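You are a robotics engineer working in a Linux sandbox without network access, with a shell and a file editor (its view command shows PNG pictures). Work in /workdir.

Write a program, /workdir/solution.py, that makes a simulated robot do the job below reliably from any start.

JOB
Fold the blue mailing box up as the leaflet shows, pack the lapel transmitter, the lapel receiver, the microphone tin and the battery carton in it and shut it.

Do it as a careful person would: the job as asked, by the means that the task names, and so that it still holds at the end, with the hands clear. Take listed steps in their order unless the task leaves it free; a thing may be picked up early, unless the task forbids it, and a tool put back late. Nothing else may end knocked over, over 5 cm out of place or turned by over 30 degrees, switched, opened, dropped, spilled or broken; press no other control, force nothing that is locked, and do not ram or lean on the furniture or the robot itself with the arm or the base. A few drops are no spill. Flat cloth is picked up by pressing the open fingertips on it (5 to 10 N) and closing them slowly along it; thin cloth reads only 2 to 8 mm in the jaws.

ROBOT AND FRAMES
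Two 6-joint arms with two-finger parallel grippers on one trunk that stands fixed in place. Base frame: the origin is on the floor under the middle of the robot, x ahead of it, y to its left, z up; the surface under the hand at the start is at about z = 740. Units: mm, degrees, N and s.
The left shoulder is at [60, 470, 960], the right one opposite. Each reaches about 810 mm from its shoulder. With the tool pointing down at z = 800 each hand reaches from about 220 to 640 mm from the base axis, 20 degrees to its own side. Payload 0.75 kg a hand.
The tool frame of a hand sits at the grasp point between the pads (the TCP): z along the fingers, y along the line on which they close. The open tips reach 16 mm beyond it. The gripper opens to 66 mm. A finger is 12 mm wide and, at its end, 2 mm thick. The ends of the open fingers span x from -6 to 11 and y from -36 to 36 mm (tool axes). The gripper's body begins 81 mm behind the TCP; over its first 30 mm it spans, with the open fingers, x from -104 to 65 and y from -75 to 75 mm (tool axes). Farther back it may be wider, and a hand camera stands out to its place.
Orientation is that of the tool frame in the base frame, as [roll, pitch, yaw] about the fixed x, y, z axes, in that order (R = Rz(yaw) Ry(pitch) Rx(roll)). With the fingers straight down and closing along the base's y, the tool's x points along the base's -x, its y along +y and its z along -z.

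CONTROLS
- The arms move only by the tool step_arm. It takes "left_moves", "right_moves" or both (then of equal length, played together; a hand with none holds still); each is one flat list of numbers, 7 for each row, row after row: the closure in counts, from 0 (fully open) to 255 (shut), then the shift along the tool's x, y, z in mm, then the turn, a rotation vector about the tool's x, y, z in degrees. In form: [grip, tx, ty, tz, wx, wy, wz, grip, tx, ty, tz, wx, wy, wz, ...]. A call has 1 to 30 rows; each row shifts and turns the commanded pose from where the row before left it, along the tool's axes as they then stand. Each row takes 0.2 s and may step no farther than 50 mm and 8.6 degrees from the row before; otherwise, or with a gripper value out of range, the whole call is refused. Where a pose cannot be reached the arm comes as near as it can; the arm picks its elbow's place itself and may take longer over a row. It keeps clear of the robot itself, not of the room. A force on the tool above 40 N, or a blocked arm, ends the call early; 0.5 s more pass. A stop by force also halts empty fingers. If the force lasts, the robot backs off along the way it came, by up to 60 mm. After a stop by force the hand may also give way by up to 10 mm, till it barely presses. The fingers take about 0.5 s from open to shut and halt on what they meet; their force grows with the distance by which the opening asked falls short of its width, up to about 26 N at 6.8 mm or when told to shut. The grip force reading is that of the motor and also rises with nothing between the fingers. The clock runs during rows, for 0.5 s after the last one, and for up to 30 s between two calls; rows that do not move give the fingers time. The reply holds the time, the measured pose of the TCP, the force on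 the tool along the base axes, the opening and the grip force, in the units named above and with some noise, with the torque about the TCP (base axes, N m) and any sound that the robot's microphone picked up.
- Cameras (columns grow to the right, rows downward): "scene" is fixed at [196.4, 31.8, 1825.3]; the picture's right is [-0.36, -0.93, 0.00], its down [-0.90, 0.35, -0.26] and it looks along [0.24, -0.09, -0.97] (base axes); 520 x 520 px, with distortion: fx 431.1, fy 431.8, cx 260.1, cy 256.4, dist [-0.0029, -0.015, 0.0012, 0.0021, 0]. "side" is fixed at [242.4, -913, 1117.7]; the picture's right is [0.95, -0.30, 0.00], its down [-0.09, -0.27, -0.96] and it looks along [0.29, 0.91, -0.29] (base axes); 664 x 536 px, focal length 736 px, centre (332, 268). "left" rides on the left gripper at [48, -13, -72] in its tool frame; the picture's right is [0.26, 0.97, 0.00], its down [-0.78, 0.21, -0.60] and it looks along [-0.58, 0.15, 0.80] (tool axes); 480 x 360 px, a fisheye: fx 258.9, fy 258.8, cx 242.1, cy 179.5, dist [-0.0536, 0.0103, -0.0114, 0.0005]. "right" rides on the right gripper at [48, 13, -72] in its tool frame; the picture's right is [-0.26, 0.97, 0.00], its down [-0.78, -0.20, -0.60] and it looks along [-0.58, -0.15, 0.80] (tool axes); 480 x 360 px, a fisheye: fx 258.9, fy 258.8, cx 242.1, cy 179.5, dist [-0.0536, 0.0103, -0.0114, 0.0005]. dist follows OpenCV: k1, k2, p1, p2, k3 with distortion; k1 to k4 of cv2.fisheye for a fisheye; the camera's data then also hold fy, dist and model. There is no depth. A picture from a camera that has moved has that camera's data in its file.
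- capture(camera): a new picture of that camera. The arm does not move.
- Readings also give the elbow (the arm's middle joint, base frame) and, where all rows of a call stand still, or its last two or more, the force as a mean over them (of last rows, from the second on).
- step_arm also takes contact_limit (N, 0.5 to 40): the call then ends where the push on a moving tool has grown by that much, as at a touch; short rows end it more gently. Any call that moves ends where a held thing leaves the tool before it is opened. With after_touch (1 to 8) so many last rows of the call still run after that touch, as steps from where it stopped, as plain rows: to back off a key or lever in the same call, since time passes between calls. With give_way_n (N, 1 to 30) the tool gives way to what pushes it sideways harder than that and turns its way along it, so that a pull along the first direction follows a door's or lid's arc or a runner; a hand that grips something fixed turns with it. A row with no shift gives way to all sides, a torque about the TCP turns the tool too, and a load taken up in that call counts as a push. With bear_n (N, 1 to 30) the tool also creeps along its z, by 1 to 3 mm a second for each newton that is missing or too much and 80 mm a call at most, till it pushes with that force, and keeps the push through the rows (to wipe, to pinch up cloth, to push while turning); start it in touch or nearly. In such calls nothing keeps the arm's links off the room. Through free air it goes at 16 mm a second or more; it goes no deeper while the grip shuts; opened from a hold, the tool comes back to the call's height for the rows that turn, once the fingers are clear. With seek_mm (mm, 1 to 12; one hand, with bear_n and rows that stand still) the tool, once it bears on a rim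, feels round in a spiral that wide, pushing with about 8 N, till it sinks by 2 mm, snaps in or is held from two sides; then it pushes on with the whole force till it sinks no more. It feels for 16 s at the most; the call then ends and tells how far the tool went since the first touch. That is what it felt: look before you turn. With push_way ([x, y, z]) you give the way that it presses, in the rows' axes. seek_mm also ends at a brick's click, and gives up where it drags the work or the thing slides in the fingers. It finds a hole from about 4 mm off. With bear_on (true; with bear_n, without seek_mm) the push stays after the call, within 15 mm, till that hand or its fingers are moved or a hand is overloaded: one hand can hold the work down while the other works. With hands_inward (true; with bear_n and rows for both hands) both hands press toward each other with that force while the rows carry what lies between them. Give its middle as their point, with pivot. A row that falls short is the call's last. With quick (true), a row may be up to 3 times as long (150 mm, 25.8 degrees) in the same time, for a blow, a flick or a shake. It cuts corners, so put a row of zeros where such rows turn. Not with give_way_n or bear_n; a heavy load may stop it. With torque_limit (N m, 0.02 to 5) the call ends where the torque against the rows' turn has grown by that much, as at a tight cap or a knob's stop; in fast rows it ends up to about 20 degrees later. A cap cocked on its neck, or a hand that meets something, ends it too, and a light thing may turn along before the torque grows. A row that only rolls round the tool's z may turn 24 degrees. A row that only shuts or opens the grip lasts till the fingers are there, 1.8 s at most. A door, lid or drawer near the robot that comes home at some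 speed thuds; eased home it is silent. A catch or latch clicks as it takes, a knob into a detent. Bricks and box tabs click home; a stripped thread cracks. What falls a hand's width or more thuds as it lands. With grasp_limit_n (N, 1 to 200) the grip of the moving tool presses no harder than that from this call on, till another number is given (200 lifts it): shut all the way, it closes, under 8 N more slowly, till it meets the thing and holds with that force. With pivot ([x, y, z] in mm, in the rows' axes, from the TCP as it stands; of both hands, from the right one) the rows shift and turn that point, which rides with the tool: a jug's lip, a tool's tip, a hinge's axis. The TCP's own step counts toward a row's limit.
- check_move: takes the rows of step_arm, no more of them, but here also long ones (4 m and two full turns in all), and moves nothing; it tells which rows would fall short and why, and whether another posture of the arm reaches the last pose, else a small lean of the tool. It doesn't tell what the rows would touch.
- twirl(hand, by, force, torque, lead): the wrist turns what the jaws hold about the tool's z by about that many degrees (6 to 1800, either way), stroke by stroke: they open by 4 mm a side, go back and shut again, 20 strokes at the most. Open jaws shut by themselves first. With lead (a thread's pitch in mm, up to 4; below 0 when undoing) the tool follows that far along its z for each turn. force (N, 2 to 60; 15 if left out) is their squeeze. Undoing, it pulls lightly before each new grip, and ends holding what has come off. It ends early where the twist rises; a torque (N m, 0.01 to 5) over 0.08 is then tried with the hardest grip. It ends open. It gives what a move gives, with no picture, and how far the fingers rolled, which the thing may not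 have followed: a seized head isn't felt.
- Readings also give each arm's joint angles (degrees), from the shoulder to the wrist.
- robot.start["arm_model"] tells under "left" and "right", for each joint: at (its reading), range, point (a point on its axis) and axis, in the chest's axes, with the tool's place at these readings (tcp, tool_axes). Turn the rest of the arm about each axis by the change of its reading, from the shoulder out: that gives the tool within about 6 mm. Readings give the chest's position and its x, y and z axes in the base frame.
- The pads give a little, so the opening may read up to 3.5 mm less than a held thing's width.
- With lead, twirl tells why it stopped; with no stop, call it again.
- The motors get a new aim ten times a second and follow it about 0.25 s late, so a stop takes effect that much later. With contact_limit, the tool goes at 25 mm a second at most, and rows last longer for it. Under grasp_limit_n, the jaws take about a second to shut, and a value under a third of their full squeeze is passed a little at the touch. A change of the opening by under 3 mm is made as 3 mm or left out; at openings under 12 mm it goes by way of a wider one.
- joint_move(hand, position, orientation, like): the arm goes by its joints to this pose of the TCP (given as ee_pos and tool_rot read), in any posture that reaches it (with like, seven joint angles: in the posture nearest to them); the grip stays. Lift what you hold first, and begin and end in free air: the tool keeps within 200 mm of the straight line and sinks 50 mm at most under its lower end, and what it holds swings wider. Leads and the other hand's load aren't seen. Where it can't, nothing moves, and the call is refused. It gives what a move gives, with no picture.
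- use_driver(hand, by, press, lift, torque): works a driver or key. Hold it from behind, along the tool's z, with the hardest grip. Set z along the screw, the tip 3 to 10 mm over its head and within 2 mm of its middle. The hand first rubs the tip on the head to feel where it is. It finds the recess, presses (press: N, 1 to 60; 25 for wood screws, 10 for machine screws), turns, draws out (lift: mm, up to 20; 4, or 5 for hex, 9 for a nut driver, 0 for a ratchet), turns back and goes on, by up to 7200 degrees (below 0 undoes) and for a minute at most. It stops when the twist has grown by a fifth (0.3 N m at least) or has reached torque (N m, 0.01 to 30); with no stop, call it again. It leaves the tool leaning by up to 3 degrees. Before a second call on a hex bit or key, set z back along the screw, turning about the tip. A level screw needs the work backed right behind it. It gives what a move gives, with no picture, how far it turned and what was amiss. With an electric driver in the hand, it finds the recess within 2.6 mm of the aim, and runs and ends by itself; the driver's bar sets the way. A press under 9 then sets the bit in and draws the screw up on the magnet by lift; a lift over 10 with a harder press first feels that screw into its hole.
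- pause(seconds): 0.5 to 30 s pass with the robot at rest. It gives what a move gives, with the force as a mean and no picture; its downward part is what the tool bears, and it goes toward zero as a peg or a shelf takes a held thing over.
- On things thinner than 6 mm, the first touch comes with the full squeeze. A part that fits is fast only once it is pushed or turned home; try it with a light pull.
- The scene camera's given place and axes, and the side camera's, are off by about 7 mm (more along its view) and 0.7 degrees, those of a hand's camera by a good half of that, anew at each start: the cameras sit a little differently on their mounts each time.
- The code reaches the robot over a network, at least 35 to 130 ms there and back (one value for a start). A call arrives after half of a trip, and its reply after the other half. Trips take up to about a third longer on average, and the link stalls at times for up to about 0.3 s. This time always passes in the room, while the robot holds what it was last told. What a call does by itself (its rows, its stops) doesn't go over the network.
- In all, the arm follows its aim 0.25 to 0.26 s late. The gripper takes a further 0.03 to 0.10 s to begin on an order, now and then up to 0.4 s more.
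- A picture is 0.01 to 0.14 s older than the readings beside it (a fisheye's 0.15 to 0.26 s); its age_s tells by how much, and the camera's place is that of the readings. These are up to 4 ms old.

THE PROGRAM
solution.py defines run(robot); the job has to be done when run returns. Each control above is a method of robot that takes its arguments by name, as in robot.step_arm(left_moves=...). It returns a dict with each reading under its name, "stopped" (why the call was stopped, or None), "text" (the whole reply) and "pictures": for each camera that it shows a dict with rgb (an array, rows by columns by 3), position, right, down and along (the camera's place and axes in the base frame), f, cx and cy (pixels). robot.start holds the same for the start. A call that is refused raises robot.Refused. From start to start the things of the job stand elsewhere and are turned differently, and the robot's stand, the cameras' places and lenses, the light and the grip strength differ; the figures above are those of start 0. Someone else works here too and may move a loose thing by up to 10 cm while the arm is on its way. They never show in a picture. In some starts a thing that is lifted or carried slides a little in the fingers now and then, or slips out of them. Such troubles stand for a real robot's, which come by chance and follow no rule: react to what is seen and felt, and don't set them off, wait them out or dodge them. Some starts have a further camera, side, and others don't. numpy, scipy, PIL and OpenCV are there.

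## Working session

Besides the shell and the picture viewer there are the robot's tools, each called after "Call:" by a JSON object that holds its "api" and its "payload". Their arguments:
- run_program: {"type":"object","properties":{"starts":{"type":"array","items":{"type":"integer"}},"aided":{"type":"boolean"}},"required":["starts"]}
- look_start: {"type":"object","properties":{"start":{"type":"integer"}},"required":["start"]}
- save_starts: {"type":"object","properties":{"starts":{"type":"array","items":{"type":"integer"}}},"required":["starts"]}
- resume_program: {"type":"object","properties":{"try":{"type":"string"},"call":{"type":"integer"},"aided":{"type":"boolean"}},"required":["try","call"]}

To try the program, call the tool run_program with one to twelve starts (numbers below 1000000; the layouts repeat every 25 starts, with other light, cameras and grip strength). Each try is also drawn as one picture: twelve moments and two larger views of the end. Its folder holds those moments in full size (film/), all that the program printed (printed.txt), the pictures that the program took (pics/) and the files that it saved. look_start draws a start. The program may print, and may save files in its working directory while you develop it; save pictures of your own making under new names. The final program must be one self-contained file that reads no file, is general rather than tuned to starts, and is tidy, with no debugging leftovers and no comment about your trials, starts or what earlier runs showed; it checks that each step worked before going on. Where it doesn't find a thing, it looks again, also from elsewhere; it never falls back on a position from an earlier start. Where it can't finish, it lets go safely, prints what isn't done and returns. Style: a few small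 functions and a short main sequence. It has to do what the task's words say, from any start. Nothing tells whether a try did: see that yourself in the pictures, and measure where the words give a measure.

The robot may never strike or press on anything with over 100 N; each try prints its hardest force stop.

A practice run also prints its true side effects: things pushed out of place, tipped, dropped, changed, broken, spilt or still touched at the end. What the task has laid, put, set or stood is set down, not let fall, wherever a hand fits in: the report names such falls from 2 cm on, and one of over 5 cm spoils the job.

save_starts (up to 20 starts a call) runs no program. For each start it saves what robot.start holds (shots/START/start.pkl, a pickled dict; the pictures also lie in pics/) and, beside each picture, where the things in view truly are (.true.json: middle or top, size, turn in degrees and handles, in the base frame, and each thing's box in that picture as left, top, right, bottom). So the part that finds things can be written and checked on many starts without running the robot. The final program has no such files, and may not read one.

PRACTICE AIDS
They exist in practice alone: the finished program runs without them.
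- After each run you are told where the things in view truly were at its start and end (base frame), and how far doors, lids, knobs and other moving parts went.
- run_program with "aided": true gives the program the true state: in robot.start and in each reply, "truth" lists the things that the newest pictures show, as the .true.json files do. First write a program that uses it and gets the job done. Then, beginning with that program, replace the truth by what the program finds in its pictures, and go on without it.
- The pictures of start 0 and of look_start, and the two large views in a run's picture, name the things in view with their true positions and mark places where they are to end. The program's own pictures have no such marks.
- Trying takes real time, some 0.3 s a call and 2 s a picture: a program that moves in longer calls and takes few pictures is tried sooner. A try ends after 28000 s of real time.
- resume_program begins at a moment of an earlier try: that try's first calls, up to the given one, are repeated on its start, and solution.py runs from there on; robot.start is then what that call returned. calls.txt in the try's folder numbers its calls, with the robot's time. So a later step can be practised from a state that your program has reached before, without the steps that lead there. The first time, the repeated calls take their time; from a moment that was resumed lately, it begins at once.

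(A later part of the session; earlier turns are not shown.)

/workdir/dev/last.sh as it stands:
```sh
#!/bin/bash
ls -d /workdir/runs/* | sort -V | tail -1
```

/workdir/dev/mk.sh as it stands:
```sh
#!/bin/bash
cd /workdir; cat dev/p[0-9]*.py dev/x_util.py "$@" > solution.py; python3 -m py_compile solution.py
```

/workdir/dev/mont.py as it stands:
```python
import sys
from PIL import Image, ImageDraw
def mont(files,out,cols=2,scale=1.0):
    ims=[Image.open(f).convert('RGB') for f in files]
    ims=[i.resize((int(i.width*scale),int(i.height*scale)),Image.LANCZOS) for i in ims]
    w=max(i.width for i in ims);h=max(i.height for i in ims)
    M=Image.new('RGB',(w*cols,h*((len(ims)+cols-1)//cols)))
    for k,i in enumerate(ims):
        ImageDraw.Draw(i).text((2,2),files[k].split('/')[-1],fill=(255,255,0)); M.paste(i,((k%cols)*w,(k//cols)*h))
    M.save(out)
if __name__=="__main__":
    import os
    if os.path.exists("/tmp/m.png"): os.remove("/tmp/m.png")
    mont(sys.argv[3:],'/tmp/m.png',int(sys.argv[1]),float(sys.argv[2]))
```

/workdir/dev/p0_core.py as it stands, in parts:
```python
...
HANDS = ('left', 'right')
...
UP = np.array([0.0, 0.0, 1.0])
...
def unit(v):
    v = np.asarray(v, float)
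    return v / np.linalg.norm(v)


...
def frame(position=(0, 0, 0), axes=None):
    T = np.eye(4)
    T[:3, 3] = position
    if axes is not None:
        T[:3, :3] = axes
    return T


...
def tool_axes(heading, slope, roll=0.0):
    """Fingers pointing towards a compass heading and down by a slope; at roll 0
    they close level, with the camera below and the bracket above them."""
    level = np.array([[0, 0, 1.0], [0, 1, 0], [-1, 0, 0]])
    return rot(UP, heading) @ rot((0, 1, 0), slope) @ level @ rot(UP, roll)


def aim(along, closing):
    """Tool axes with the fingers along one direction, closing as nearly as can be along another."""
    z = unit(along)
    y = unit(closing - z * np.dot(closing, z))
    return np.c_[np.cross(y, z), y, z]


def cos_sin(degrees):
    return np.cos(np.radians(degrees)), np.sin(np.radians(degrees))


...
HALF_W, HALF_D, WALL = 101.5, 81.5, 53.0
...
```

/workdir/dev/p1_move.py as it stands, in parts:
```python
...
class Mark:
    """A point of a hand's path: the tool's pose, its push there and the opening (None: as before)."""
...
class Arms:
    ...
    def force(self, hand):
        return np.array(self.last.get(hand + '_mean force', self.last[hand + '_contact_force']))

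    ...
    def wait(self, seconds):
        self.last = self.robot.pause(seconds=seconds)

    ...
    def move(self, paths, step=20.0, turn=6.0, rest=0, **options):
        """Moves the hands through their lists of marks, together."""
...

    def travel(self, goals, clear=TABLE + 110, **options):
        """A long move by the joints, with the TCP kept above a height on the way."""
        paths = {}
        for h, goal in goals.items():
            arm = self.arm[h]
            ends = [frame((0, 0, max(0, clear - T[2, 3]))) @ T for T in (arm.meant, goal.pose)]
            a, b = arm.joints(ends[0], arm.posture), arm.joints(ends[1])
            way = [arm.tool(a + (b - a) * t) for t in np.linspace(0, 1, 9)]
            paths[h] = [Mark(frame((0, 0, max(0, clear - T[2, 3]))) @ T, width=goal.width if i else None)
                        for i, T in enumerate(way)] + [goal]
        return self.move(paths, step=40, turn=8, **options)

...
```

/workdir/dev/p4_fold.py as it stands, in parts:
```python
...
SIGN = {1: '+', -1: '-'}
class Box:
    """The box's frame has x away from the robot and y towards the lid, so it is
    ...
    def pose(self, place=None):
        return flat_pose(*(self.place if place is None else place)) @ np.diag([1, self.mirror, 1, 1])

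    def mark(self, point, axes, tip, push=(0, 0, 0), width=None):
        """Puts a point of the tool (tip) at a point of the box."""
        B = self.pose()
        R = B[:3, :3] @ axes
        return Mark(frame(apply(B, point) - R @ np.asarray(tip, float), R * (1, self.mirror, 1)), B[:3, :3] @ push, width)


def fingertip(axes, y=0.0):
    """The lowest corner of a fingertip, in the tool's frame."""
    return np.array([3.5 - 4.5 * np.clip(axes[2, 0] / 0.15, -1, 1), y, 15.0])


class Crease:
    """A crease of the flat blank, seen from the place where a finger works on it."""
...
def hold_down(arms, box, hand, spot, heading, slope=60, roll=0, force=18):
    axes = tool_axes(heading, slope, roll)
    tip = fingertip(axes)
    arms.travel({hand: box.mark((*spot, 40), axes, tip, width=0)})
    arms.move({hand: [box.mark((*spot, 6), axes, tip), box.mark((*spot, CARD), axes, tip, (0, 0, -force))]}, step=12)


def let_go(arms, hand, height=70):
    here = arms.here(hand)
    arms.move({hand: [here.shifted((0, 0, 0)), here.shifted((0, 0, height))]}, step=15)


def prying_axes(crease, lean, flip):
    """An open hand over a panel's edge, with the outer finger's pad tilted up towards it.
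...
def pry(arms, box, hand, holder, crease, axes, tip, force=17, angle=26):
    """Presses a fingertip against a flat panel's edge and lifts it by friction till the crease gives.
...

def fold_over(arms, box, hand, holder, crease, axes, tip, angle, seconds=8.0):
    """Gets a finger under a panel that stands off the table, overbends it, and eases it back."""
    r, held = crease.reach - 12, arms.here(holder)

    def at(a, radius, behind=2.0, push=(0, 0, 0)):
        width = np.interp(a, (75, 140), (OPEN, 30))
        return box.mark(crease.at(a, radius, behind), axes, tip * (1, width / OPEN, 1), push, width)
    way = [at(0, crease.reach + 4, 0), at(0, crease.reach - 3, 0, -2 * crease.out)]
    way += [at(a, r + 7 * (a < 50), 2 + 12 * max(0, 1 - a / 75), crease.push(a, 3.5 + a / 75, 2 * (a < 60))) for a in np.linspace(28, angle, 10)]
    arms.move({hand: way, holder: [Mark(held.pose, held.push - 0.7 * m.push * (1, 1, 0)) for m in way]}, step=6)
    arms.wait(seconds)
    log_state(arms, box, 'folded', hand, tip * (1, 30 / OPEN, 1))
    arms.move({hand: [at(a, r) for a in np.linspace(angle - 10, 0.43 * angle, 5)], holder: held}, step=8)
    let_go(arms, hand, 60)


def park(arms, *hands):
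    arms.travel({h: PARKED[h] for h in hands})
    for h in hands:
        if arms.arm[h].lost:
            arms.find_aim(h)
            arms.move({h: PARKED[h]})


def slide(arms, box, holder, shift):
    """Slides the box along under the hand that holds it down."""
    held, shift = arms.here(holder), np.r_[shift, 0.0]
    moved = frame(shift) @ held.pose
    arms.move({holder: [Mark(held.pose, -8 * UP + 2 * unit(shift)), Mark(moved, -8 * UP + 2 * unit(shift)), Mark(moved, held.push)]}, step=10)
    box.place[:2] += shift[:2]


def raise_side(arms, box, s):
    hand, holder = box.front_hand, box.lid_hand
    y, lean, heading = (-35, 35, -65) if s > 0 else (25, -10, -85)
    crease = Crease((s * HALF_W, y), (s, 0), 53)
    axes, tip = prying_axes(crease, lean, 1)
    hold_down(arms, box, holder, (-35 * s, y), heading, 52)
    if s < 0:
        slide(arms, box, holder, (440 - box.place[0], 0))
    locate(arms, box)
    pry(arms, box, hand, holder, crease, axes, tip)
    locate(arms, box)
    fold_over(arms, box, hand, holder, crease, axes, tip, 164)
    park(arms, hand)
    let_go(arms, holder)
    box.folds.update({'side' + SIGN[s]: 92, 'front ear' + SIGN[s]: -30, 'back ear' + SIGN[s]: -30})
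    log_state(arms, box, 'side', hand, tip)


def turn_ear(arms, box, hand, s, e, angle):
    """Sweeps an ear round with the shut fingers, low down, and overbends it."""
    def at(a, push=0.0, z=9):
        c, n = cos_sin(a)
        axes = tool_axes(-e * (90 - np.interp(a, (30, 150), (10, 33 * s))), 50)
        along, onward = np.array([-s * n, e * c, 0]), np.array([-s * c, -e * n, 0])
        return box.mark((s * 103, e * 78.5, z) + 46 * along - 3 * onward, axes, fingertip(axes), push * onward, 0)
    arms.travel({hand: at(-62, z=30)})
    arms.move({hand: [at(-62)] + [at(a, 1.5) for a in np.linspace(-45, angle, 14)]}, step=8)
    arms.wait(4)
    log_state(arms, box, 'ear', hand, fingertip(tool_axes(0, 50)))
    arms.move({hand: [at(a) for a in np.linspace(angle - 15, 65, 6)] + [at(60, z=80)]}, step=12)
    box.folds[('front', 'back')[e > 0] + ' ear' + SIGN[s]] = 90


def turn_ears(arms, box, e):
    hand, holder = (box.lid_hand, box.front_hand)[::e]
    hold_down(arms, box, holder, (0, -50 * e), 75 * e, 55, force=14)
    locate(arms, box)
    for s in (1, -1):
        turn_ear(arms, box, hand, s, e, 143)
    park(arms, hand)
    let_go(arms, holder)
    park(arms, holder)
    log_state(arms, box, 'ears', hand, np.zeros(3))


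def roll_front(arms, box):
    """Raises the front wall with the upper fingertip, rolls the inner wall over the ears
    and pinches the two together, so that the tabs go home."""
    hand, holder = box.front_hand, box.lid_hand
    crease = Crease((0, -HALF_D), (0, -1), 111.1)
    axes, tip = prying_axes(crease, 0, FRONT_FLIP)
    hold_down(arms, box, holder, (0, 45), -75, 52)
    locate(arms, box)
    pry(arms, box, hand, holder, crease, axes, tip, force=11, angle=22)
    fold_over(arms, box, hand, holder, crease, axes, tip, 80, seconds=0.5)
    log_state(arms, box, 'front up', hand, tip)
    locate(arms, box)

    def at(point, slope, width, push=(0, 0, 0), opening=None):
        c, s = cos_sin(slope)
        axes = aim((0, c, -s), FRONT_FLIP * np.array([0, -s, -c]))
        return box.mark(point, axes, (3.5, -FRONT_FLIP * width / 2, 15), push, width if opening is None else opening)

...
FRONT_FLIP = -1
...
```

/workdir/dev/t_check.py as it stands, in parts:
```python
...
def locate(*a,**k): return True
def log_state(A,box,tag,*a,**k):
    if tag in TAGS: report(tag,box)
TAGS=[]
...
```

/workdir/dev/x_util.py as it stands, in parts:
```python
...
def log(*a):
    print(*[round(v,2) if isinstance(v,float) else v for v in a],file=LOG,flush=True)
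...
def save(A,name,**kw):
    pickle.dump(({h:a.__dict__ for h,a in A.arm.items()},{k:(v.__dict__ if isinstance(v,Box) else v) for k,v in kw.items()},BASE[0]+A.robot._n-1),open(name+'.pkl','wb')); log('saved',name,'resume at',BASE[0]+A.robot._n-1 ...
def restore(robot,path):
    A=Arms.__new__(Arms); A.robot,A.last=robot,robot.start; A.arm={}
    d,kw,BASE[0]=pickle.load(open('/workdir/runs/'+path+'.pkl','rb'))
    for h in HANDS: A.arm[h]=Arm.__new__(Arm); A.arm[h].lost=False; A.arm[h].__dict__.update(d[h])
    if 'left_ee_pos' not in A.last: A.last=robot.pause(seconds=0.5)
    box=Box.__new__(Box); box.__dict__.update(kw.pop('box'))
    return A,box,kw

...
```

```bash
cd /workdir; python3 - <<'E'
s=open('dev/p1_move.py').read()
s=s.replace("    def travel(self",'''    def insist(self, hand, most):
        """Pushes harder, up to a force, where the hand has been held back from its mark."""
        here = self.here(hand)
        push = here.push + 0.55 * (here.pose - self.pose(hand))[:3, 3]
        self.move({hand: Mark(here.pose, push * min(1.0, most / np.linalg.norm(push)))}, rest=2)

    def travel(self''')
open('dev/p1_move.py','w').write(s)
s=open('dev/p4_fold.py').read()
s=s.replace("    arms.wait(seconds)\n    log_state(arms, box, 'folded'","    if seconds:\n        for _ in range(3):\n            arms.insist(hand, 14)\n        arms.wait(seconds)\n    log_state(arms, box, 'folded'")
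s=s.replace("crease, axes, tip, 164)","crease, axes, tip, 157)").replace("80, seconds=0.5","80, seconds=0").replace("seconds=8.0","seconds=6.0")
s=s.replace("force=11, angle=22","force=11, angle=36")
a=s.index('def turn_ear('); b=s.index('def roll_front(')
s=s[:a]+'''def turn_ear(arms, box, hand, s, e, angle):
    """Sweeps an ear round with the shut fingers and overbends it. Pushed low down, the side stays upright."""
    def at(a, push=0.0, lift=0.0):
        c, n = cos_sin(a)
        axes = tool_axes(-e * (90 - np.interp(a, (30, 150), (10 if s > 0 else -5, 33 * s))), 50)
        along, onward = np.array([-s * n, e * c, 0]), np.array([-s * c, -e * n, 0])
        hinge = (s * 103, e * 78.5, np.interp(a, (20, 70), (9, 5)) + lift)
        return box.mark(hinge + 46 * along - 3 * onward, axes, fingertip(axes), push * (onward - UP * (a > 60)), 0)
    arms.travel({hand: at(-62, lift=20)})
    arms.move({hand: [at(-62)] + [at(a, 1.5) for a in np.linspace(-45, angle, 14)]}, step=8)
    arms.wait(3)
    log_state(arms, box, 'ear', hand, fingertip(tool_axes(0, 50)))
    arms.move({hand: [at(a, lift=2) for a in np.linspace(angle - 15, 65, 6)] + [at(60, lift=75)]}, step=12)
    box.folds[('front', 'back')[e > 0] + ' ear' + SIGN[s]] = 90


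def turn_ears(arms, box, e):
    hand, holder = (box.lid_hand, box.front_hand)[::e]
    hold_down(arms, box, holder, (0, -50 * e), 75 * e, 55, force=14)
    if e > 0:
        slide(arms, box, holder, (405, -30 * box.mirror))
    locate(arms, box)
    for s in (1, -1):
        turn_ear(arms, box, hand, s, e, 140)
    park(arms, hand)
    let_go(arms, holder)
    park(arms, holder)
    log_state(arms, box, 'ears', hand, np.zeros(3))


'''+s[b:]
a=s.index('def slide('); b=s.index('def raise_side(')
s=s[:a]+'''def slide(arms, box, holder, goal):
    """Slides the box to a place under the hand that holds it down."""
    held, start = arms.here(holder), arms.pose(holder)
    shift = np.r_[goal - box.place[:2], 0.0]
    moved, push = frame(shift) @ held.pose, -8 * UP + 4 * unit(shift)
    arms.move({holder: [Mark(held.pose, push), Mark(moved, push)]}, step=10, rest=1)
    shift = (arms.pose(holder) - start)[:3, 3] * (1, 1, 0)
    arms.move({holder: Mark(frame(shift) @ held.pose, held.push)})
    box.place[:2] += shift[:2]


'''+s[b:]
s=s.replace("(440 - box.place[0], 0)","(428, box.place[1])")
open('dev/p4_fold.py','w').write(s)
E
cat > dev/c1.py <<'E'
TAGS+=['side','ear']
box=Box(428,-80,0,1); box.folds.update({'side+':90,'side-':90})
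turn_ears(A,box,-1)
turn_ears(A,box,1)
E
python3 dev/t_check.py dev/c1.py
cat > dev/e2.py <<'E'
def run(robot):
    A,box,_=restore(robot,'026_start10/dragged')
    raise_side(A,box,1); raise_side(A,box,-1); park(A,*HANDS); save(A,'near',box=box)
    turn_ears(A,box,-1); turn_ears(A,box,1); save(A,'ears',box=box)
    roll_front(A,box); save(A,'front',box=box)
E
dev/mk.sh dev/e2.py
```

```text
ear: rows 75 hands (49, 74)
   left  spare  89 q2max  51 q4    0..  35 q5   25..  64 q6  -54..   8 jump   4 | body z  34 plate 161 leaflet 150 card  26
   right spare  87 q2max  52 q4    0..  81 q5   17..  64 q6 -113..   8 jump   6 | body z  29 plate 161 leaflet  29 card  27
ear: rows 56 hands (50, 0)
   left  spare  90 q2max  51 q4   35..  35 q5   25..  25 q6  -54.. -54 jump   0 | body z  34 plate 164 leaflet 150 card  26
   right spare 170 q2max  41 q4   53..  95 q5   18..  52 q6 -149.. -94 jump  11 | body z  29 plate  41 leaflet 102 card  27
ear: rows 145 hands (49, 144)
   left  spare  63 q2max  56 q4    0..  68 q5   12..  64 q6  -97..   8 jump   6 | body z  29 plate 161 leaflet  48 card  27
   right spare 175 q2max  40 q4    0..  69 q5   20..  64 q6 -132..   8 jump   7 | body z  30 plate 130 leaflet 150 card  27
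ear: rows 56 hands (50, 0)
   left  spare 121 q2max  47 q4   50..  98 q5   13..  50 q6 -136.. -62 jump  12 | body z  29 plate  18 leaflet 121 card  27
   right spare 184 q2max  38 q4   66..  66 q5   20..  20 q6  -94.. -94 jump   0 | body z  34 plate 141 leaflet 168 card  27
```

Call:
{"api": "resume_program", "payload": {"try": "026_start10", "call": 35, "aided": true}}

```text
start 10: the program ran to its end; ended at 354 s after 144 calls; force stops 1, the hardest at 40 N; side effects: none; picture: runs/033_start10/film.png
truly, at the start (base frame, mm): blue mailing box middle [388.0, -31.0, 741.0], turned 1.0 degrees; lapel transmitter middle [514.0, -312.0, 750.0], turned -90.0 degrees; blue mailing box inside top [388.0, -30.0, 743.0], turned 1.0 degrees; lapel receiver middle [383.0, -343.0, 750.0], turned -22.0 degrees; microphone tin middle [565.0, 422.0, 749.0], turned -160.0 degrees; battery carton middle [548.0, 304.0, 748.0], turned 34.0 degrees; blue mailing box front wall middle [389.0, -140.0, 741.0], turned to -0.0 degrees (shut 90.0, open 0.0); blue mailing box left lid wing middle [268.0, 182.0, 741.0], turned to 0.0 degrees (shut 90.0, open 0.0); blue mailing box lid middle [385.0, 180.0, 741.0], turned to 0.0 degrees (shut 90.0, open 0.0); blue mailing box back wall middle [387.0, 77.0, 741.0], turned to -0.0 degrees (shut 90.0, open 0.0); blue mailing box wall top middle [390.0, -170.0, 741.0], turned to -0.0 degrees (shut 90.0, open 0.0); blue mailing box left back ear middle [259.0, 74.0, 741.0], turned to 0.0 degrees (shut 90.0, open 0.0); blue mailing box left front ear middle [261.0, -141.0, 741.0], turned to -0.0 degrees (shut 90.0, open 0.0); blue mailing box inner wall middle [390.0, -199.0, 741.0], turned to -0.0 degrees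 (shut 90.0, open 0.0); blue mailing box left side middle [260.0, -33.0, 741.0], turned to 0.0 degrees (shut 90.0, open 0.0); blue mailing box lid flap middle [384.0, 278.0, 741.0], turned to 0.0 degrees (shut 90.0, open 0.0)
truly, at the end (base frame, mm): blue mailing box middle [506.0, 10.0, 741.0], turned -14.0 degrees; lapel transmitter middle [514.0, -312.0, 750.0], turned -90.0 degrees; blue mailing box inside top [507.0, 11.0, 743.0], turned -14.0 degrees; lapel receiver middle [383.0, -343.0, 750.0], turned -22.0 degrees; microphone tin middle [565.0, 422.0, 749.0], turned -160.0 degrees; battery carton middle [637.0, 346.0, 748.0], turned 51.0 degrees; blue mailing box left lid wing middle [443.0, 246.0, 742.0], turned to 0.2 degrees (shut 90.0, open 0.0); blue mailing box left back ear middle [435.0, 137.0, 768.0], turned to 4.4 degrees (shut 90.0, open 0.0); blue mailing box lid flap middle [580.0, 310.0, 742.0], turned to 0.2 degrees (shut 90.0, open 0.0); blue mailing box inner wall middle [466.0, -153.0, 743.0], turned to 1.1 degrees (shut 90.0, open 0.0); blue mailing box lid middle [556.0, 215.0, 741.0], turned to -0.0 degrees (shut 90.0, open 0.0); blue mailing box left front ear middle [380.0, -70.0, 768.0], turned to -4.0 degrees (shut 90.0, open 0.0); blue mailing box wall top middle [473.0, -125.0, 742.0], turned to 1.0 degrees (shut 90.0, open 0.0); blue mailing box front wall middle [480.0, -96.0, 742.0], turned to 0.2 degrees (shut 90.0, open 0.0)
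truly, parts that move: blue mailing box front wall turns from 90 (shut) to 0 (open) degrees: -0 at the start, -0.2 to 0.3 on the way, 0.2 at the end; blue mailing box left lid wing turns from 90 (shut) to 0 (open) degrees: 0 at the start, 0 to 0.3 on the way, 0.2 at the end; blue mailing box lid turns from 90 (shut) to 0 (open) degrees: 0 at the start, -0.5 to 0.6 on the way, -0 at the end; blue mailing box back wall turns from 90 (shut) to 0 (open) degrees: -0 at the start, -0.8 to 0.4 on the way, 0 at the end; blue mailing box wall top turns from 90 (shut) to 0 (open) degrees: -0 at the start, -0 to 1.1 on the way, 1 at the end; blue mailing box left back ear turns from 90 (shut) to 0 (open) degrees: 0 at the start, -72.3 to 7.3 on the way, 4.4 at the end; blue mailing box left front ear turns from 90 (shut) to 0 (open) degrees: -0 at the start, -72.4 to 24.8 on the way, -4 at the end; blue mailing box inner wall turns from 90 (shut) to 0 (open) degrees: -0 at the start, -0 to 1.2 on the way, 1.1 at the end
```

```bash
cd /workdir; R=$(dev/last.sh); echo $R; cat $R/log.txt
```

```text
/workdir/runs/033_start10
# at edge tip [155.1 -34.2   2.9] err [0.6 0.8 2.9] w 66.1 | [395.0, -72.0] -1.0 
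# pried tip [149.8 -36.4  24.4] err [ 0.2 -1.4  0.8] w 65.9 | [395.0, -73.0] -2.0 Rside=25
# released tip [162.1 -35.6   6.8] err [-0.4 -0.6  0.8] w 65.9 | [395.0, -73.0] -2.0 Rside=8
# folded tip [ 64.6 -34.7  18.5] err [ 0.1  0.3 -0.6] w 30.9 | [395.0, -73.0] -2.0 RBear=-72 RFear=-66 Rside=159
# side tip [-113.  -337.4  172.6] err [ 0.3  0.3 -2.4] w 65.8 | [395.0, -73.0] -2.0 RBear=-40 RFear=-37 Rside=94
# at edge tip [-152.3   23.     2.2] err [ 2.2 -2.   2.2] w 65.9 | [422.0, -79.0] -1.0 RBear=-40 RFear=-37 Rside=94
# pried tip [-122.9   17.8   31.8] err [26.6 -7.2  8.2] w 65.8 | [422.0, -79.0] -1.0 Lside=5 RBear=-40 RFear=-37 Rside=94
# released tip [-163.1   22.4    6.6] err [-0.6 -2.6  0.6] w 65.8 | [422.0, -79.0] -1.0 Lside=5 RBear=-40 RFear=-37 Rside=94
# folded tip [-62.9  24.6  18.4] err [ 1.6 -0.4 -0.7] w 29.1 | [422.0, -80.0] -1.0 LBear=-72 LFear=-72 Lside=159 RBear=-40 RFear=-37 Rside=94
# side tip [-151.5 -332.1  173.8] err [ 2.2 -1.1 -1.2] w 65.8 | [423.0, -80.0] -1.0 LBear=-40 LFear=-40 Lside=94 RBear=-40 RFear=-37 Rside=94
saved near resume at 88
# ear tip [ 71.7 -44.9   6.2] err [0.5 0.2 1.2] w 0.0 | [423.0, -82.0] -2.0 LBear=-40 Lside=94 RBear=-40 RFear=149 Rside=90
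!! call 100 {'stopped in row 27 (right hand)': 'the force on the tool passed its limit at 40 N (the readings are from after the stop); the com
# ear tip [ -47.2 -100.8    6.5] err [-0.4 -0.2 -0.1] w 0.0 | [463.0, -51.0] 4.0 LBear=-40 LFear=22 Lside=95 RBear=-40 RFear=85 Rside=90
# ears tip [-145.8 -364.1  190.2] err [-2.2 -1.3  0.2] w 0.0 | [471.0, -30.0] 4.0 LBear=-40 LFear=5 Lside=94
# ear tip [103.7  55.8  48.4] err [32.6 10.7 43.4] w 0.0 | [468.0, 16.0] 3.0 LFear=-4 Lside=91 RBear=-40 RFear=84 Rside=82
# ear tip [-43.4  46.5  38.3] err [27.7  1.3 33.3] w 0.0 | [503.0, -10.0] -13.0 LBear=4 LFear=-4 Lside=111 RFear=84
# ears tip [-173.3  441.7  193.1] err [1.9 8.3 3.1] w 0.0 | [503.0, -10.0] -13.0 LBear=4 LFear=-4
saved ears resume at 131
# at edge tip [  -7.9 -176.9    2.4] err [-7.9 15.7  2.4] w 65.8 | [502.0, 5.0] -14.0 LBear=4 LFear=-4 Lside=91 RFear=84 Rside=83
# pried tip [  -7.8 -155.3   73.3] err [-7.8 16.7  7.5] w 65.8 | [505.0, 8.0] -14.0 LBear=6 LFear=-4 Lside=90 RFear=84 Rside=85
# released tip [  -0.2 -200.     5.5] err [-0.2  0.6 -0.5] w 65.8 | [505.0, 8.0] -14.0 LBear=7 LFear=-4 Lside=90 RFear=84 Rside=85
# folded tip [ -4.3 -78.1 106.9] err [-4.3  6.6  4.1] w 65.8 | [505.0, 8.0] -14.0 LBear=6 LFear=-4 Lside=90 RFear=84 Rside=85
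# front up tip [   0.4 -165.7  115.7] err [ 0.4 -1.3  0. ] w 65.8 | [506.0, 8.0] -14.0 LBear=6 LFear=-4 Lside=90 RFear=84 Rside=85
# upright tip [ -2.7 -84.9 100.5] err [-2.7  3.   2.3] w 49.0 | [506.0, 9.0] -14.0 LBear=6 LFear=-4 Lside=90 RFear=84 Rside=85
# rolled tip [ -5.9 -51.4  83.3] err [-5.9  1.5 -5.3] w 49.0 | [506.0, 9.0] -14.0 LBear=6 LFear=-4 Lside=90 RFear=84 Rside=85
# rolled tip [ -3.  -44.6  47.5] err [ -3.   -5.9 -13.1] w 49.0 | [506.0, 9.0] -14.0 LBear=6 LFear=-4 Lside=90 RFear=84 Rside=85
# rolled tip [ -3.4 -52.5  20. ] err [ -3.4  -5.  -11.1] w 35.4 | [506.0, 9.0] -14.0 LBear=6 LFear=-4 Lside=90 RFear=84 Rside=85
# rolled tip [ -5.6 -68.    7.3] err [ -5.6  -1.2 -10.6] w 15.5 | [506.0, 9.0] -14.0 LBear=6 LFear=-4 Lside=90 RFear=84 Rside=85
# rolled tip [ -6.8 -74.9   4.9] err [ -6.8  -1.5 -11.6] w 9.1 | [506.0, 9.0] -14.0 LBear=6 LFear=-4 Lside=90 RFear=84 Rside=85
# pinched tip [ -6.9 -79.4   5. ] err [ -6.9  -1.3 -11.5] w 0.0 | [506.0, 9.0] -14.0 LBear=6 LFear=-4 Lside=90 RFear=84 Rside=85
# front tip [-123.  -524.7  172.7] err [-2.9 -0.9 -2.3] w 30.1 | [506.0, 10.0] -14.0 LBear=4 LFear=-4
saved front resume at 179
```

```bash
cd /workdir; cat > dev/e2.py <<'E'
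def run(robot):
    A,box,_=restore(robot,'031_start10/ears')
    roll_front(A,box); save(A,'front',box=box)
E
dev/mk.sh dev/e2.py
```

```text
(no output)
```

Call:
{"api": "resume_program", "payload": {"try": "031_start10", "call": 122, "aided": true}}

```text
start 10: the program ran to its end; ended at 343 s after 48 calls; force stops 0; side effects: none; picture: runs/034_start10/film.png
truly, at the start (base frame, mm): blue mailing box middle [388.0, -31.0, 741.0], turned 1.0 degrees; lapel transmitter middle [514.0, -312.0, 750.0], turned -90.0 degrees; blue mailing box inside top [388.0, -30.0, 743.0], turned 1.0 degrees; lapel receiver middle [383.0, -343.0, 750.0], turned -22.0 degrees; microphone tin middle [565.0, 422.0, 749.0], turned -160.0 degrees; battery carton middle [548.0, 304.0, 748.0], turned 34.0 degrees; blue mailing box front wall middle [389.0, -140.0, 741.0], turned to -0.0 degrees (shut 90.0, open 0.0); blue mailing box left lid wing middle [268.0, 182.0, 741.0], turned to 0.0 degrees (shut 90.0, open 0.0); blue mailing box lid middle [385.0, 180.0, 741.0], turned to 0.0 degrees (shut 90.0, open 0.0); blue mailing box back wall middle [387.0, 77.0, 741.0], turned to -0.0 degrees (shut 90.0, open 0.0); blue mailing box wall top middle [390.0, -170.0, 741.0], turned to -0.0 degrees (shut 90.0, open 0.0); blue mailing box left back ear middle [259.0, 74.0, 741.0], turned to 0.0 degrees (shut 90.0, open 0.0); blue mailing box left front ear middle [261.0, -141.0, 741.0], turned to -0.0 degrees (shut 90.0, open 0.0); blue mailing box inner wall middle [390.0, -199.0, 741.0], turned to -0.0 degrees (shut 90.0, open 0.0); blue mailing box left side middle [260.0, -33.0, 741.0], turned to 0.0 degrees (shut 90.0, open 0.0); blue mailing box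 lid flap middle [384.0, 278.0, 741.0], turned to 0.0 degrees (shut 90.0, open 0.0)
truly, at the end (base frame, mm): blue mailing box middle [433.0, -87.0, 741.0], turned -2.0 degrees; lapel transmitter middle [514.0, -312.0, 750.0], turned -90.0 degrees; blue mailing box inside top [433.0, -85.0, 743.0], turned -2.0 degrees; lapel receiver middle [383.0, -343.0, 750.0], turned -22.0 degrees; microphone tin middle [565.0, 422.0, 749.0], turned -160.0 degrees; battery carton middle [548.0, 304.0, 748.0], turned 34.0 degrees; blue mailing box wall top middle [430.0, -201.0, 786.0], turned to 55.9 degrees (shut 90.0, open 0.0); blue mailing box inner wall middle [431.0, -180.0, 806.0], turned to 33.0 degrees (shut 90.0, open 0.0); blue mailing box lid flap middle [442.0, 223.0, 742.0], turned to 0.1 degrees (shut 90.0, open 0.0); blue mailing box left front ear middle [359.0, -163.0, 768.0], turned to 89.3 degrees (shut 90.0, open 0.0); blue mailing box front wall middle [431.0, -185.0, 762.0], turned to 51.3 degrees (shut 90.0, open 0.0); blue mailing box left lid wing middle [322.0, 131.0, 742.0], turned to 0.2 degrees (shut 90.0, open 0.0); blue mailing box right front ear middle [504.0, -168.0, 769.0], turned to 88.5 degrees (shut 90.0, open 0.0); blue mailing box left side middle [332.0, -84.0, 768.0], turned to 90.6 degrees (shut 90.0, open 0.0); blue mailing box lid middle [439.0, 124.0, 742.0], turned to -0.1 degrees (shut 90.0, open 0.0)
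truly, parts that move: blue mailing box front wall turns from 90 (shut) to 0 (open) degrees: -0 at the start, -0 to 90.9 on the way, 51.3 at the end; blue mailing box left lid wing turns from 90 (shut) to 0 (open) degrees: 0 at the start, 0 to 0.3 on the way, 0.2 at the end; blue mailing box lid turns from 90 (shut) to 0 (open) degrees: 0 at the start, -0.4 to 0 on the way, -0.1 at the end; blue mailing box back wall turns from 90 (shut) to 0 (open) degrees: -0 at the start, -0 to 0.4 on the way, 0.1 at the end; blue mailing box wall top turns from 90 (shut) to 0 (open) degrees: -0 at the start, -0 to 98.1 on the way, 55.9 at the end; blue mailing box left back ear turns from 90 (shut) to 0 (open) degrees: 0 at the start, -41.4 to 155.6 on the way, 90.2 at the end; blue mailing box left front ear turns from 90 (shut) to 0 (open) degrees: -0 at the start, -41.4 to 155.8 on the way, 89.3 at the end; blue mailing box inner wall turns from 90 (shut) to 0 (open) degrees: -0 at the start, -0 to 61.7 on the way, 33 at the end
```

```bash
cd /workdir; R=$(dev/last.sh); echo $R; cat $R/log.txt
```

```text
/workdir/runs/034_start10
# at edge tip [   1.  -192.4    1.9] err [1.  0.2 1.9] w 65.9 | [432.0, -86.0] -2.0 LBear=90 LFear=90 Lside=86 RBear=-17 RFear=88 Rside=83
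# pried tip [   2.3 -163.7   70.2] err [2.3 8.3 4.4] w 65.9 | [432.0, -86.0] -2.0 Fw=29 inw=12 LBear=90 LFear=90 Lside=86 RBear=-17 RFear=88 Rside=83 wtop=13
# released tip [   1.1 -200.     6.5] err [1.1 0.6 0.5] w 65.9 | [433.0, -86.0] -2.0 Fw=11 LBear=90 LFear=90 Lside=86 RBear=-17 RFear=88 Rside=83
# folded tip [ -0.1 -81.8 104.8] err [-0.1  2.9  1.9] w 63.4 | [433.0, -87.0] -2.0 Fw=76 inw=6 LBear=90 LFear=90 Lside=86 RBear=-17 RFear=88 Rside=83 wtop=7
# front up tip [   1.  -165.1  115.2] err [ 1.  -0.7 -0.5] w 65.9 | [433.0, -87.0] -2.0 Fw=36 LBear=90 LFear=90 Lside=86 RBear=-17 RFear=88 Rside=83
# upright tip [  1.6 -87.4  99.6] err [1.6 0.5 1.4] w 48.3 | [433.0, -87.0] -2.0 Fw=84 inw=4 LBear=90 LFear=90 Lside=86 RBear=-17 RFear=88 Rside=83 wtop=5
# rolled tip [  0.3 -51.3  88.3] err [ 0.3  1.7 -0.2] w 51.0 | [433.0, -87.0] -2.0 Fw=91 inw=13 LBear=90 LFear=98 Lside=86 RBear=-17 RFear=94 Rside=83 wtop=32
# rolled tip [  0.  -37.4  58.1] err [ 0.   1.3 -2.5] w 49.0 | [433.0, -87.0] -2.0 Fw=91 inw=13 LBear=90 LFear=96 Lside=87 RBear=-17 RFear=98 Rside=87 wtop=77
# rolled tip [  0.2 -45.8  30.6] err [ 0.2  1.7 -0.5] w 35.8 | [433.0, -87.0] -2.0 Fw=90 inw=35 LBear=90 LFear=92 Lside=91 RBear=-17 RFear=92 Rside=91 wtop=98
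# rolled tip [  0.6 -61.3  22.2] err [0.6 5.6 4.3] w 22.1 | [433.0, -87.0] -2.0 Fw=90 inw=59 LBear=90 LFear=92 Lside=91 RBear=-17 RFear=92 Rside=91 wtop=98
# rolled tip [  0.5 -65.1  22.3] err [0.5 8.3 5.8] w 21.6 | [433.0, -87.0] -2.0 Fw=90 inw=61 LBear=90 LFear=90 Lside=91 RBear=-17 RFear=90 Rside=91 wtop=97
# pinched tip [  0.5 -70.   22.2] err [0.5 8.1 5.7] w 21.3 | [433.0, -87.0] -2.0 Fw=90 inw=62 LBear=90 LFear=90 Lside=91 RBear=-17 RFear=90 Rside=91 wtop=97
# front tip [-153.9 -393.3  172.4] err [ 0.3 -2.2 -2.6] w 30.1 | [433.0, -87.0] -2.0 Fw=51 inw=33 LFear=89 Lside=91 RFear=88 wtop=56
saved front resume at 170
```

```bash
cd /workdir; R=$(dev/last.sh); sed -n 140,172p $R/calls.txt | tr '\n' ';'; cat > dev/e2.py <<'E'
def run(robot):
    A,box,_=restore(robot,'031_start10/ears')
    hand, holder = box.front_hand, box.lid_hand
    crease = Crease((0, -HALF_D), (0, -1), 111.1)
    axes, tip = prying_axes(crease, 0, FRONT_FLIP)
    hold_down(A, box, holder, (0, 45), -75, 52); locate(A, box)
    pry(A, box, hand, holder, crease, axes, tip, force=11, angle=36)
    fold_over(A, box, hand, holder, crease, axes, tip, 80, seconds=0); locate(A, box)
    A.move({hand: [fat(box,crease.at(70, 190), 60, 20), fat(box,crease.at(25, 150), 55, 0), fat(box,crease.at(25, 105), 55, 0)]}, step=20)
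    A.move({hand: [fat(box,crease.at(a, 97, 3), 55 + a / 18, np.interp(a, (45, 80), (0, 50)), crease.push(a, 2.5)) for a in np.linspace(35, 88, 7)]}, step=8)
    save(A,'upright',box=box)
    for group in ((0, 15, 30, 45,60, 75, 90), (105, 120, 135), (150,), (160,),(170,), (180,)):
        A.move({hand: [rolled(box,b,47,0) for b in group]}, step=5,rest=1)
        log_state(A, box, 'rolled %d'%group[-1], hand, (3.5, -FRONT_FLIP * A.width(hand) / 2, 15), ('scene', 'left')); log('F',A.force(hand),A.last['right_grip_force'])
    pinch = A.here(hand)
    A.move({hand: Mark(pinch.pose, pinch.push, 0)}, rest=4)
    log_state(A, box, 'pinched', hand, (3.5, -FRONT_FLIP * A.width(hand) / 2, 15), ('scene', 'left','right')); log('F',A.force(hand),A.last['right_grip_force'])
    save(A,'pinched',box=box)
def fat(box,point, slope, width, push=(0, 0, 0), opening=None):
    c, s = cos_sin(slope)
    axes = aim((0, c, -s), FRONT_FLIP * np.array([0, -s, -c]))
    return box.mark(point, axes, (3.5, -FRONT_FLIP * width / 2, 15), push, width if opening is None else opening)
def rolled(box,b,r,down):
    (c, s), (ch, sh) = cos_sin(b), cos_sin(min(b-13,95))
    normal = np.array([0, -c, s]); r=np.interp(b,(0,90),(38,r))
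    point = np.array([0, -HALF_D + 6.8 * sh + r * s, 54.5 + 6.8 * ch + r * c]) + 1.3 * normal
    slope = np.interp(b, (0, 90, 165), (60, 68, 90))
    width = np.interp(b,(45,90),(50,59)) if b < 90 else (point[1] + HALF_D + 1.3) / cos_sin(slope)[1]
    push = -5 * normal + (0, np.interp(b, (90, 180), (0, 5)), -np.interp(b, (120, 180), (0, down)))
    return fat(box,point, slope, width, push)
E
dev/mk.sh dev/e2.py
```

```text
140 310.2 s capture;141 310.2 s capture;142 310.3 s capture;143 313.6 s step_arm;144 317.1 s step_arm;145 317.2 s capture;146 320.0 s step_arm;147 320.1 s capture;148 320.1 s capture;149 322.3 s step_arm;150 322.4 s capture;151 322.5 s capture;152 324.8 s step_arm;153 324.8 s capture;154 324.9 s capture;155 326.3 s step_arm;156 326.4 s capture;157 326.4 s capture;158 327.2 s step_arm;159 327.3 s capture;160 327.4 s capture;161 329.0 s step_arm;162 329.1 s capture;163 329.1 s capture;164 331.1 s step_arm;165 332.9 s step_arm;166 336.9 s step_arm;167 339.1 s step_arm;168 343.2 s step_arm;169 343.3 s capture;170 343.4 s capture;
```

Call:
{"api": "resume_program", "payload": {"try": "031_start10", "call": 122, "aided": true}}

```text
start 10: the program ran to its end; ended at 332 s after 43 calls; force stops 0; side effects: lapel box is still touched; lapel box front is still touched; lapel box inner is still touched; picture: runs/035_start10/film.png
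truly, at the start (base frame, mm): blue mailing box middle [388.0, -31.0, 741.0], turned 1.0 degrees; lapel transmitter middle [514.0, -312.0, 750.0], turned -90.0 degrees; blue mailing box inside top [388.0, -30.0, 743.0], turned 1.0 degrees; lapel receiver middle [383.0, -343.0, 750.0], turned -22.0 degrees; microphone tin middle [565.0, 422.0, 749.0], turned -160.0 degrees; battery carton middle [548.0, 304.0, 748.0], turned 34.0 degrees; blue mailing box front wall middle [389.0, -140.0, 741.0], turned to -0.0 degrees (shut 90.0, open 0.0); blue mailing box left lid wing middle [268.0, 182.0, 741.0], turned to 0.0 degrees (shut 90.0, open 0.0); blue mailing box lid middle [385.0, 180.0, 741.0], turned to 0.0 degrees (shut 90.0, open 0.0); blue mailing box back wall middle [387.0, 77.0, 741.0], turned to -0.0 degrees (shut 90.0, open 0.0); blue mailing box wall top middle [390.0, -170.0, 741.0], turned to -0.0 degrees (shut 90.0, open 0.0); blue mailing box left back ear middle [259.0, 74.0, 741.0], turned to 0.0 degrees (shut 90.0, open 0.0); blue mailing box left front ear middle [261.0, -141.0, 741.0], turned to -0.0 degrees (shut 90.0, open 0.0); blue mailing box inner wall middle [390.0, -199.0, 741.0], turned to -0.0 degrees (shut 90.0, open 0.0); blue mailing box left side middle [260.0, -33.0, 741.0], turned to 0.0 degrees (shut 90.0, open 0.0); blue mailing box lid flap middle [384.0, 278.0, 741.0], turned to 0.0 degrees (shut 90.0, open 0.0)
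truly, at the end (base frame, mm): blue mailing box middle [432.0, -86.0, 741.0], turned -2.0 degrees; lapel transmitter middle [514.0, -312.0, 750.0], turned -90.0 degrees; blue mailing box inside top [432.0, -84.0, 743.0], turned -2.0 degrees; lapel receiver middle [383.0, -343.0, 750.0], turned -22.0 degrees; microphone tin middle [565.0, 422.0, 749.0], turned -160.0 degrees; battery carton middle [548.0, 304.0, 748.0], turned 34.0 degrees; blue mailing box inner wall middle [430.0, -157.0, 771.0], turned to 93.1 degrees (shut 90.0, open 0.0); blue mailing box front wall middle [430.0, -168.0, 768.0], turned to 89.0 degrees (shut 90.0, open 0.0); blue mailing box wall top middle [430.0, -165.0, 795.0], turned to 76.6 degrees (shut 90.0, open 0.0); blue mailing box back wall middle [435.0, 22.0, 742.0], turned to 0.3 degrees (shut 90.0, open 0.0); blue mailing box right front ear middle [502.0, -167.0, 768.0], turned to 89.5 degrees (shut 90.0, open 0.0); blue mailing box left front ear middle [358.0, -162.0, 768.0], turned to 89.5 degrees (shut 90.0, open 0.0); blue mailing box left back ear middle [362.0, -6.0, 768.0], turned to 90.2 degrees (shut 90.0, open 0.0); blue mailing box left side middle [331.0, -83.0, 768.0], turned to 89.4 degrees (shut 90.0, open 0.0); blue mailing box right side middle [534.0, -89.0, 768.0], turned to 89.3 degrees (shut 90.0, open 0.0); blue mailing box right back ear middle [546.0, 17.0, 768.0], turned to -17.4 degrees (shut 90.0, open 0.0)
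truly, parts that move: blue mailing box front wall turns from 90 (shut) to 0 (open) degrees: -0 at the start, -0 to 91.1 on the way, 89 at the end; blue mailing box left lid wing turns from 90 (shut) to 0 (open) degrees: 0 at the start, 0 to 0.2 on the way, 0.2 at the end; blue mailing box lid turns from 90 (shut) to 0 (open) degrees: 0 at the start, -0.1 to 0 on the way, -0.1 at the end; blue mailing box back wall turns from 90 (shut) to 0 (open) degrees: -0 at the start, -0 to 0.4 on the way, 0.3 at the end; blue mailing box wall top turns from 90 (shut) to 0 (open) degrees: -0 at the start, -0 to 92.1 on the way, 76.6 at the end; blue mailing box left back ear turns from 90 (shut) to 0 (open) degrees: 0 at the start, 0 to 90.3 on the way, 90.2 at the end; blue mailing box left front ear turns from 90 (shut) to 0 (open) degrees: -0 at the start, -0 to 101.9 on the way, 89.5 at the end; blue mailing box inner wall turns from 90 (shut) to 0 (open) degrees: -0 at the start, -0 to 93.1 on the way, 93.1 at the end
```

```bash
cd /workdir; R=$(dev/last.sh); echo $R; cat $R/log.txt; python3 dev/mont.py 2 1.3 $R/s_*rolled_135_left.png $R/s_*rolled_160_left.png $R/s_*pinched_left.png $R/s_*pinched_right.png
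```

```text
/workdir/runs/035_start10
# at edge tip [   1.4 -192.     2. ] err [1.4 0.6 2. ] w 65.9 | [431.0, -85.0] -2.0 LBear=90 LFear=90 Lside=86 RBear=-17 RFear=88 Rside=83
# pried tip [   2.3 -163.7   70.7] err [2.3 8.2 4.9] w 65.9 | [432.0, -86.0] -2.0 Fw=29 inw=12 LBear=90 LFear=90 Lside=86 RBear=-17 RFear=88 Rside=83 wtop=13
# released tip [   0.7 -200.1    6.4] err [0.7 0.5 0.4] w 65.9 | [432.0, -86.0] -2.0 Fw=11 LBear=90 LFear=90 Lside=86 RBear=-17 RFear=88 Rside=83
# folded tip [ -0.2 -82.7 104.3] err [-0.2  2.   1.5] w 63.4 | [432.0, -86.0] -2.0 Fw=75 inw=6 LBear=90 LFear=90 Lside=86 RBear=-17 RFear=88 Rside=83 wtop=7
saved upright resume at 143
# rolled 90 tip [  2.1 -31.2  55.8] err [ 2.1 -3.3 -1.6] w 59.2 | [432.0, -86.0] -2.0 Fw=91 inw=34 LBear=90 LFear=102 Lside=86 RBear=-17 RFear=98 Rside=85 wtop=60
F [-5.7 -6.6  7.8] 0.0
# rolled 135 tip [  0.8 -41.3  21.7] err [ 0.8 -0.8  0.1] w 42.9 | [432.0, -86.0] -2.0 Fw=88 inw=58 LBear=90 LFear=90 Lside=88 RBear=-17 RFear=90 Rside=88 wtop=82
F [-4.6 -3.4  4.3] 0.6
# rolled 150 tip [  0.8 -49.3  15.3] err [0.8 0.7 1.5] w 33.0 | [432.0, -86.0] -2.0 Fw=88 inw=63 LBear=90 LFear=90 Lside=89 RBear=-17 RFear=90 Rside=89 wtop=88
F [-5.1 -4.6  4.3] 1.6
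# rolled 160 tip [  0.9 -57.6  12.5] err [0.9 0.4 2.3] w 24.2 | [432.0, -86.0] -2.0 Fw=89 inw=70 LBear=90 LFear=90 Lside=89 RBear=-17 RFear=90 Rside=89 wtop=92
F [-6.7 -6.2  6.4] 2.8
# rolled 170 tip [  1.  -59.2  12.1] err [1.  3.7 4.2] w 22.2 | [432.0, -86.0] -2.0 Fw=89 inw=74 LBear=90 LFear=90 Lside=89 RBear=-17 RFear=90 Rside=89 wtop=89
F [-6.7 -7.1  6.4] 21.5
# rolled 180 tip [  1.2 -63.5  12.4] err [1.2 5.7 5.5] w 17.9 | [432.0, -86.0] -2.0 Fw=89 inw=90 LBear=90 LFear=90 Lside=89 RBear=-17 RFear=90 Rside=89 wtop=78
F [ 4.2  5.2 -2.2] 18.0
# pinched tip [  1.2 -64.4  12.4] err [1.2 5.2 5.5] w 17.0 | [432.0, -86.0] -2.0 Fw=89 inw=93 LBear=90 LFear=90 Lside=89 RBear=-17 RFear=90 Rside=89 wtop=77
F [ 4.6  5.5 -1.9] 15.9
saved pinched resume at 165
```

View /tmp/m.png

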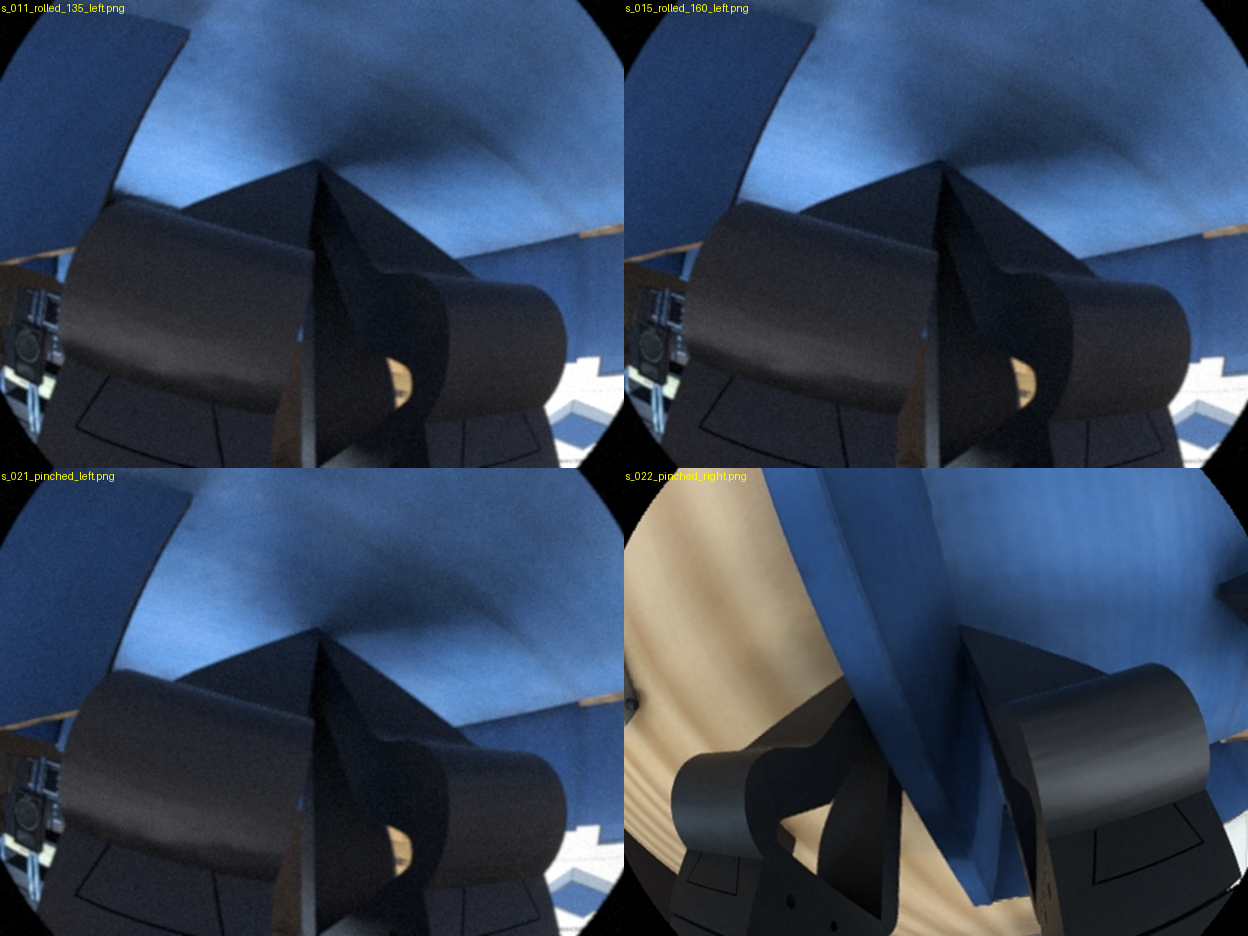

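```bash
cd /workdir; cat > dev/e2.py <<'E'
def run(robot):
    A,box,_=restore(robot,'035_start10/upright')
    hand, holder = box.front_hand, box.lid_hand
    def st(tag,cams=('scene',)):
        log_state(A, box, tag, hand, (3.5, -FRONT_FLIP * A.width(hand) / 2, 15), cams); log('     F',A.force(hand),A.last['right_grip_force'])
    for group in ((0, 15, 30, 45),(60, 75, 90), (105, 120),(135,), (150,), (160,),(170,), (180,)):
        A.move({hand: [rolled(box,b,45,7) for b in group]}, step=5,rest=1)
        st('rolled %d'%group[-1])
    pinch = A.here(hand)
    A.move({hand: Mark(pinch.pose, (0,4,0), 0)}, rest=3); st('pinched')
    A.move({hand: Mark(frame((0,0,-3))@pinch.pose, (0,4,-10), 0)}, rest=3); st('pressed',('scene','right'))
    A.move({hand: Mark(pinch.pose, (0,0,0), 0)}, rest=1)
    A.move({hand: Mark(pinch.pose, (0,0,0), 30)}, rest=3); st('open')
    let_go(A,hand); st('up',('scene','right'))
    save(A,'pinched',box=box)
def fat(box,point, slope, width, push=(0, 0, 0), opening=None):
    c, s = cos_sin(slope)
    axes = aim((0, c, -s), FRONT_FLIP * np.array([0, -s, -c]))
    return box.mark(point, axes, (3.5, -FRONT_FLIP * width / 2, 15), push, width if opening is None else opening)
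def rolled(box,b,r,C):
    (c, s), (ch, sh) = cos_sin(b), cos_sin(min(b*0.65,63))
    normal = np.array([0, -c, s])
    point = np.array([0, -HALF_D + 6.8 * sh + r * s, 54.5 + 6.8 * ch + r * c]) + 1.3 * normal
    slope = np.interp(b, (0, 90, 165), (60, 68, 90))
    width = np.interp(b,(45,90),(50,57)) if b < 90 else (point[1] + HALF_D + 1.3) / cos_sin(slope)[1]
    push = -5 * normal + (0, np.interp(b, (90, 180), (0, 8)), 0) - np.interp(b,(30,75),(0,C))*np.array([0,s,c])
    return fat(box,point, slope, width, push)
E
dev/mk.sh dev/e2.py
```

```text
(no output)
```

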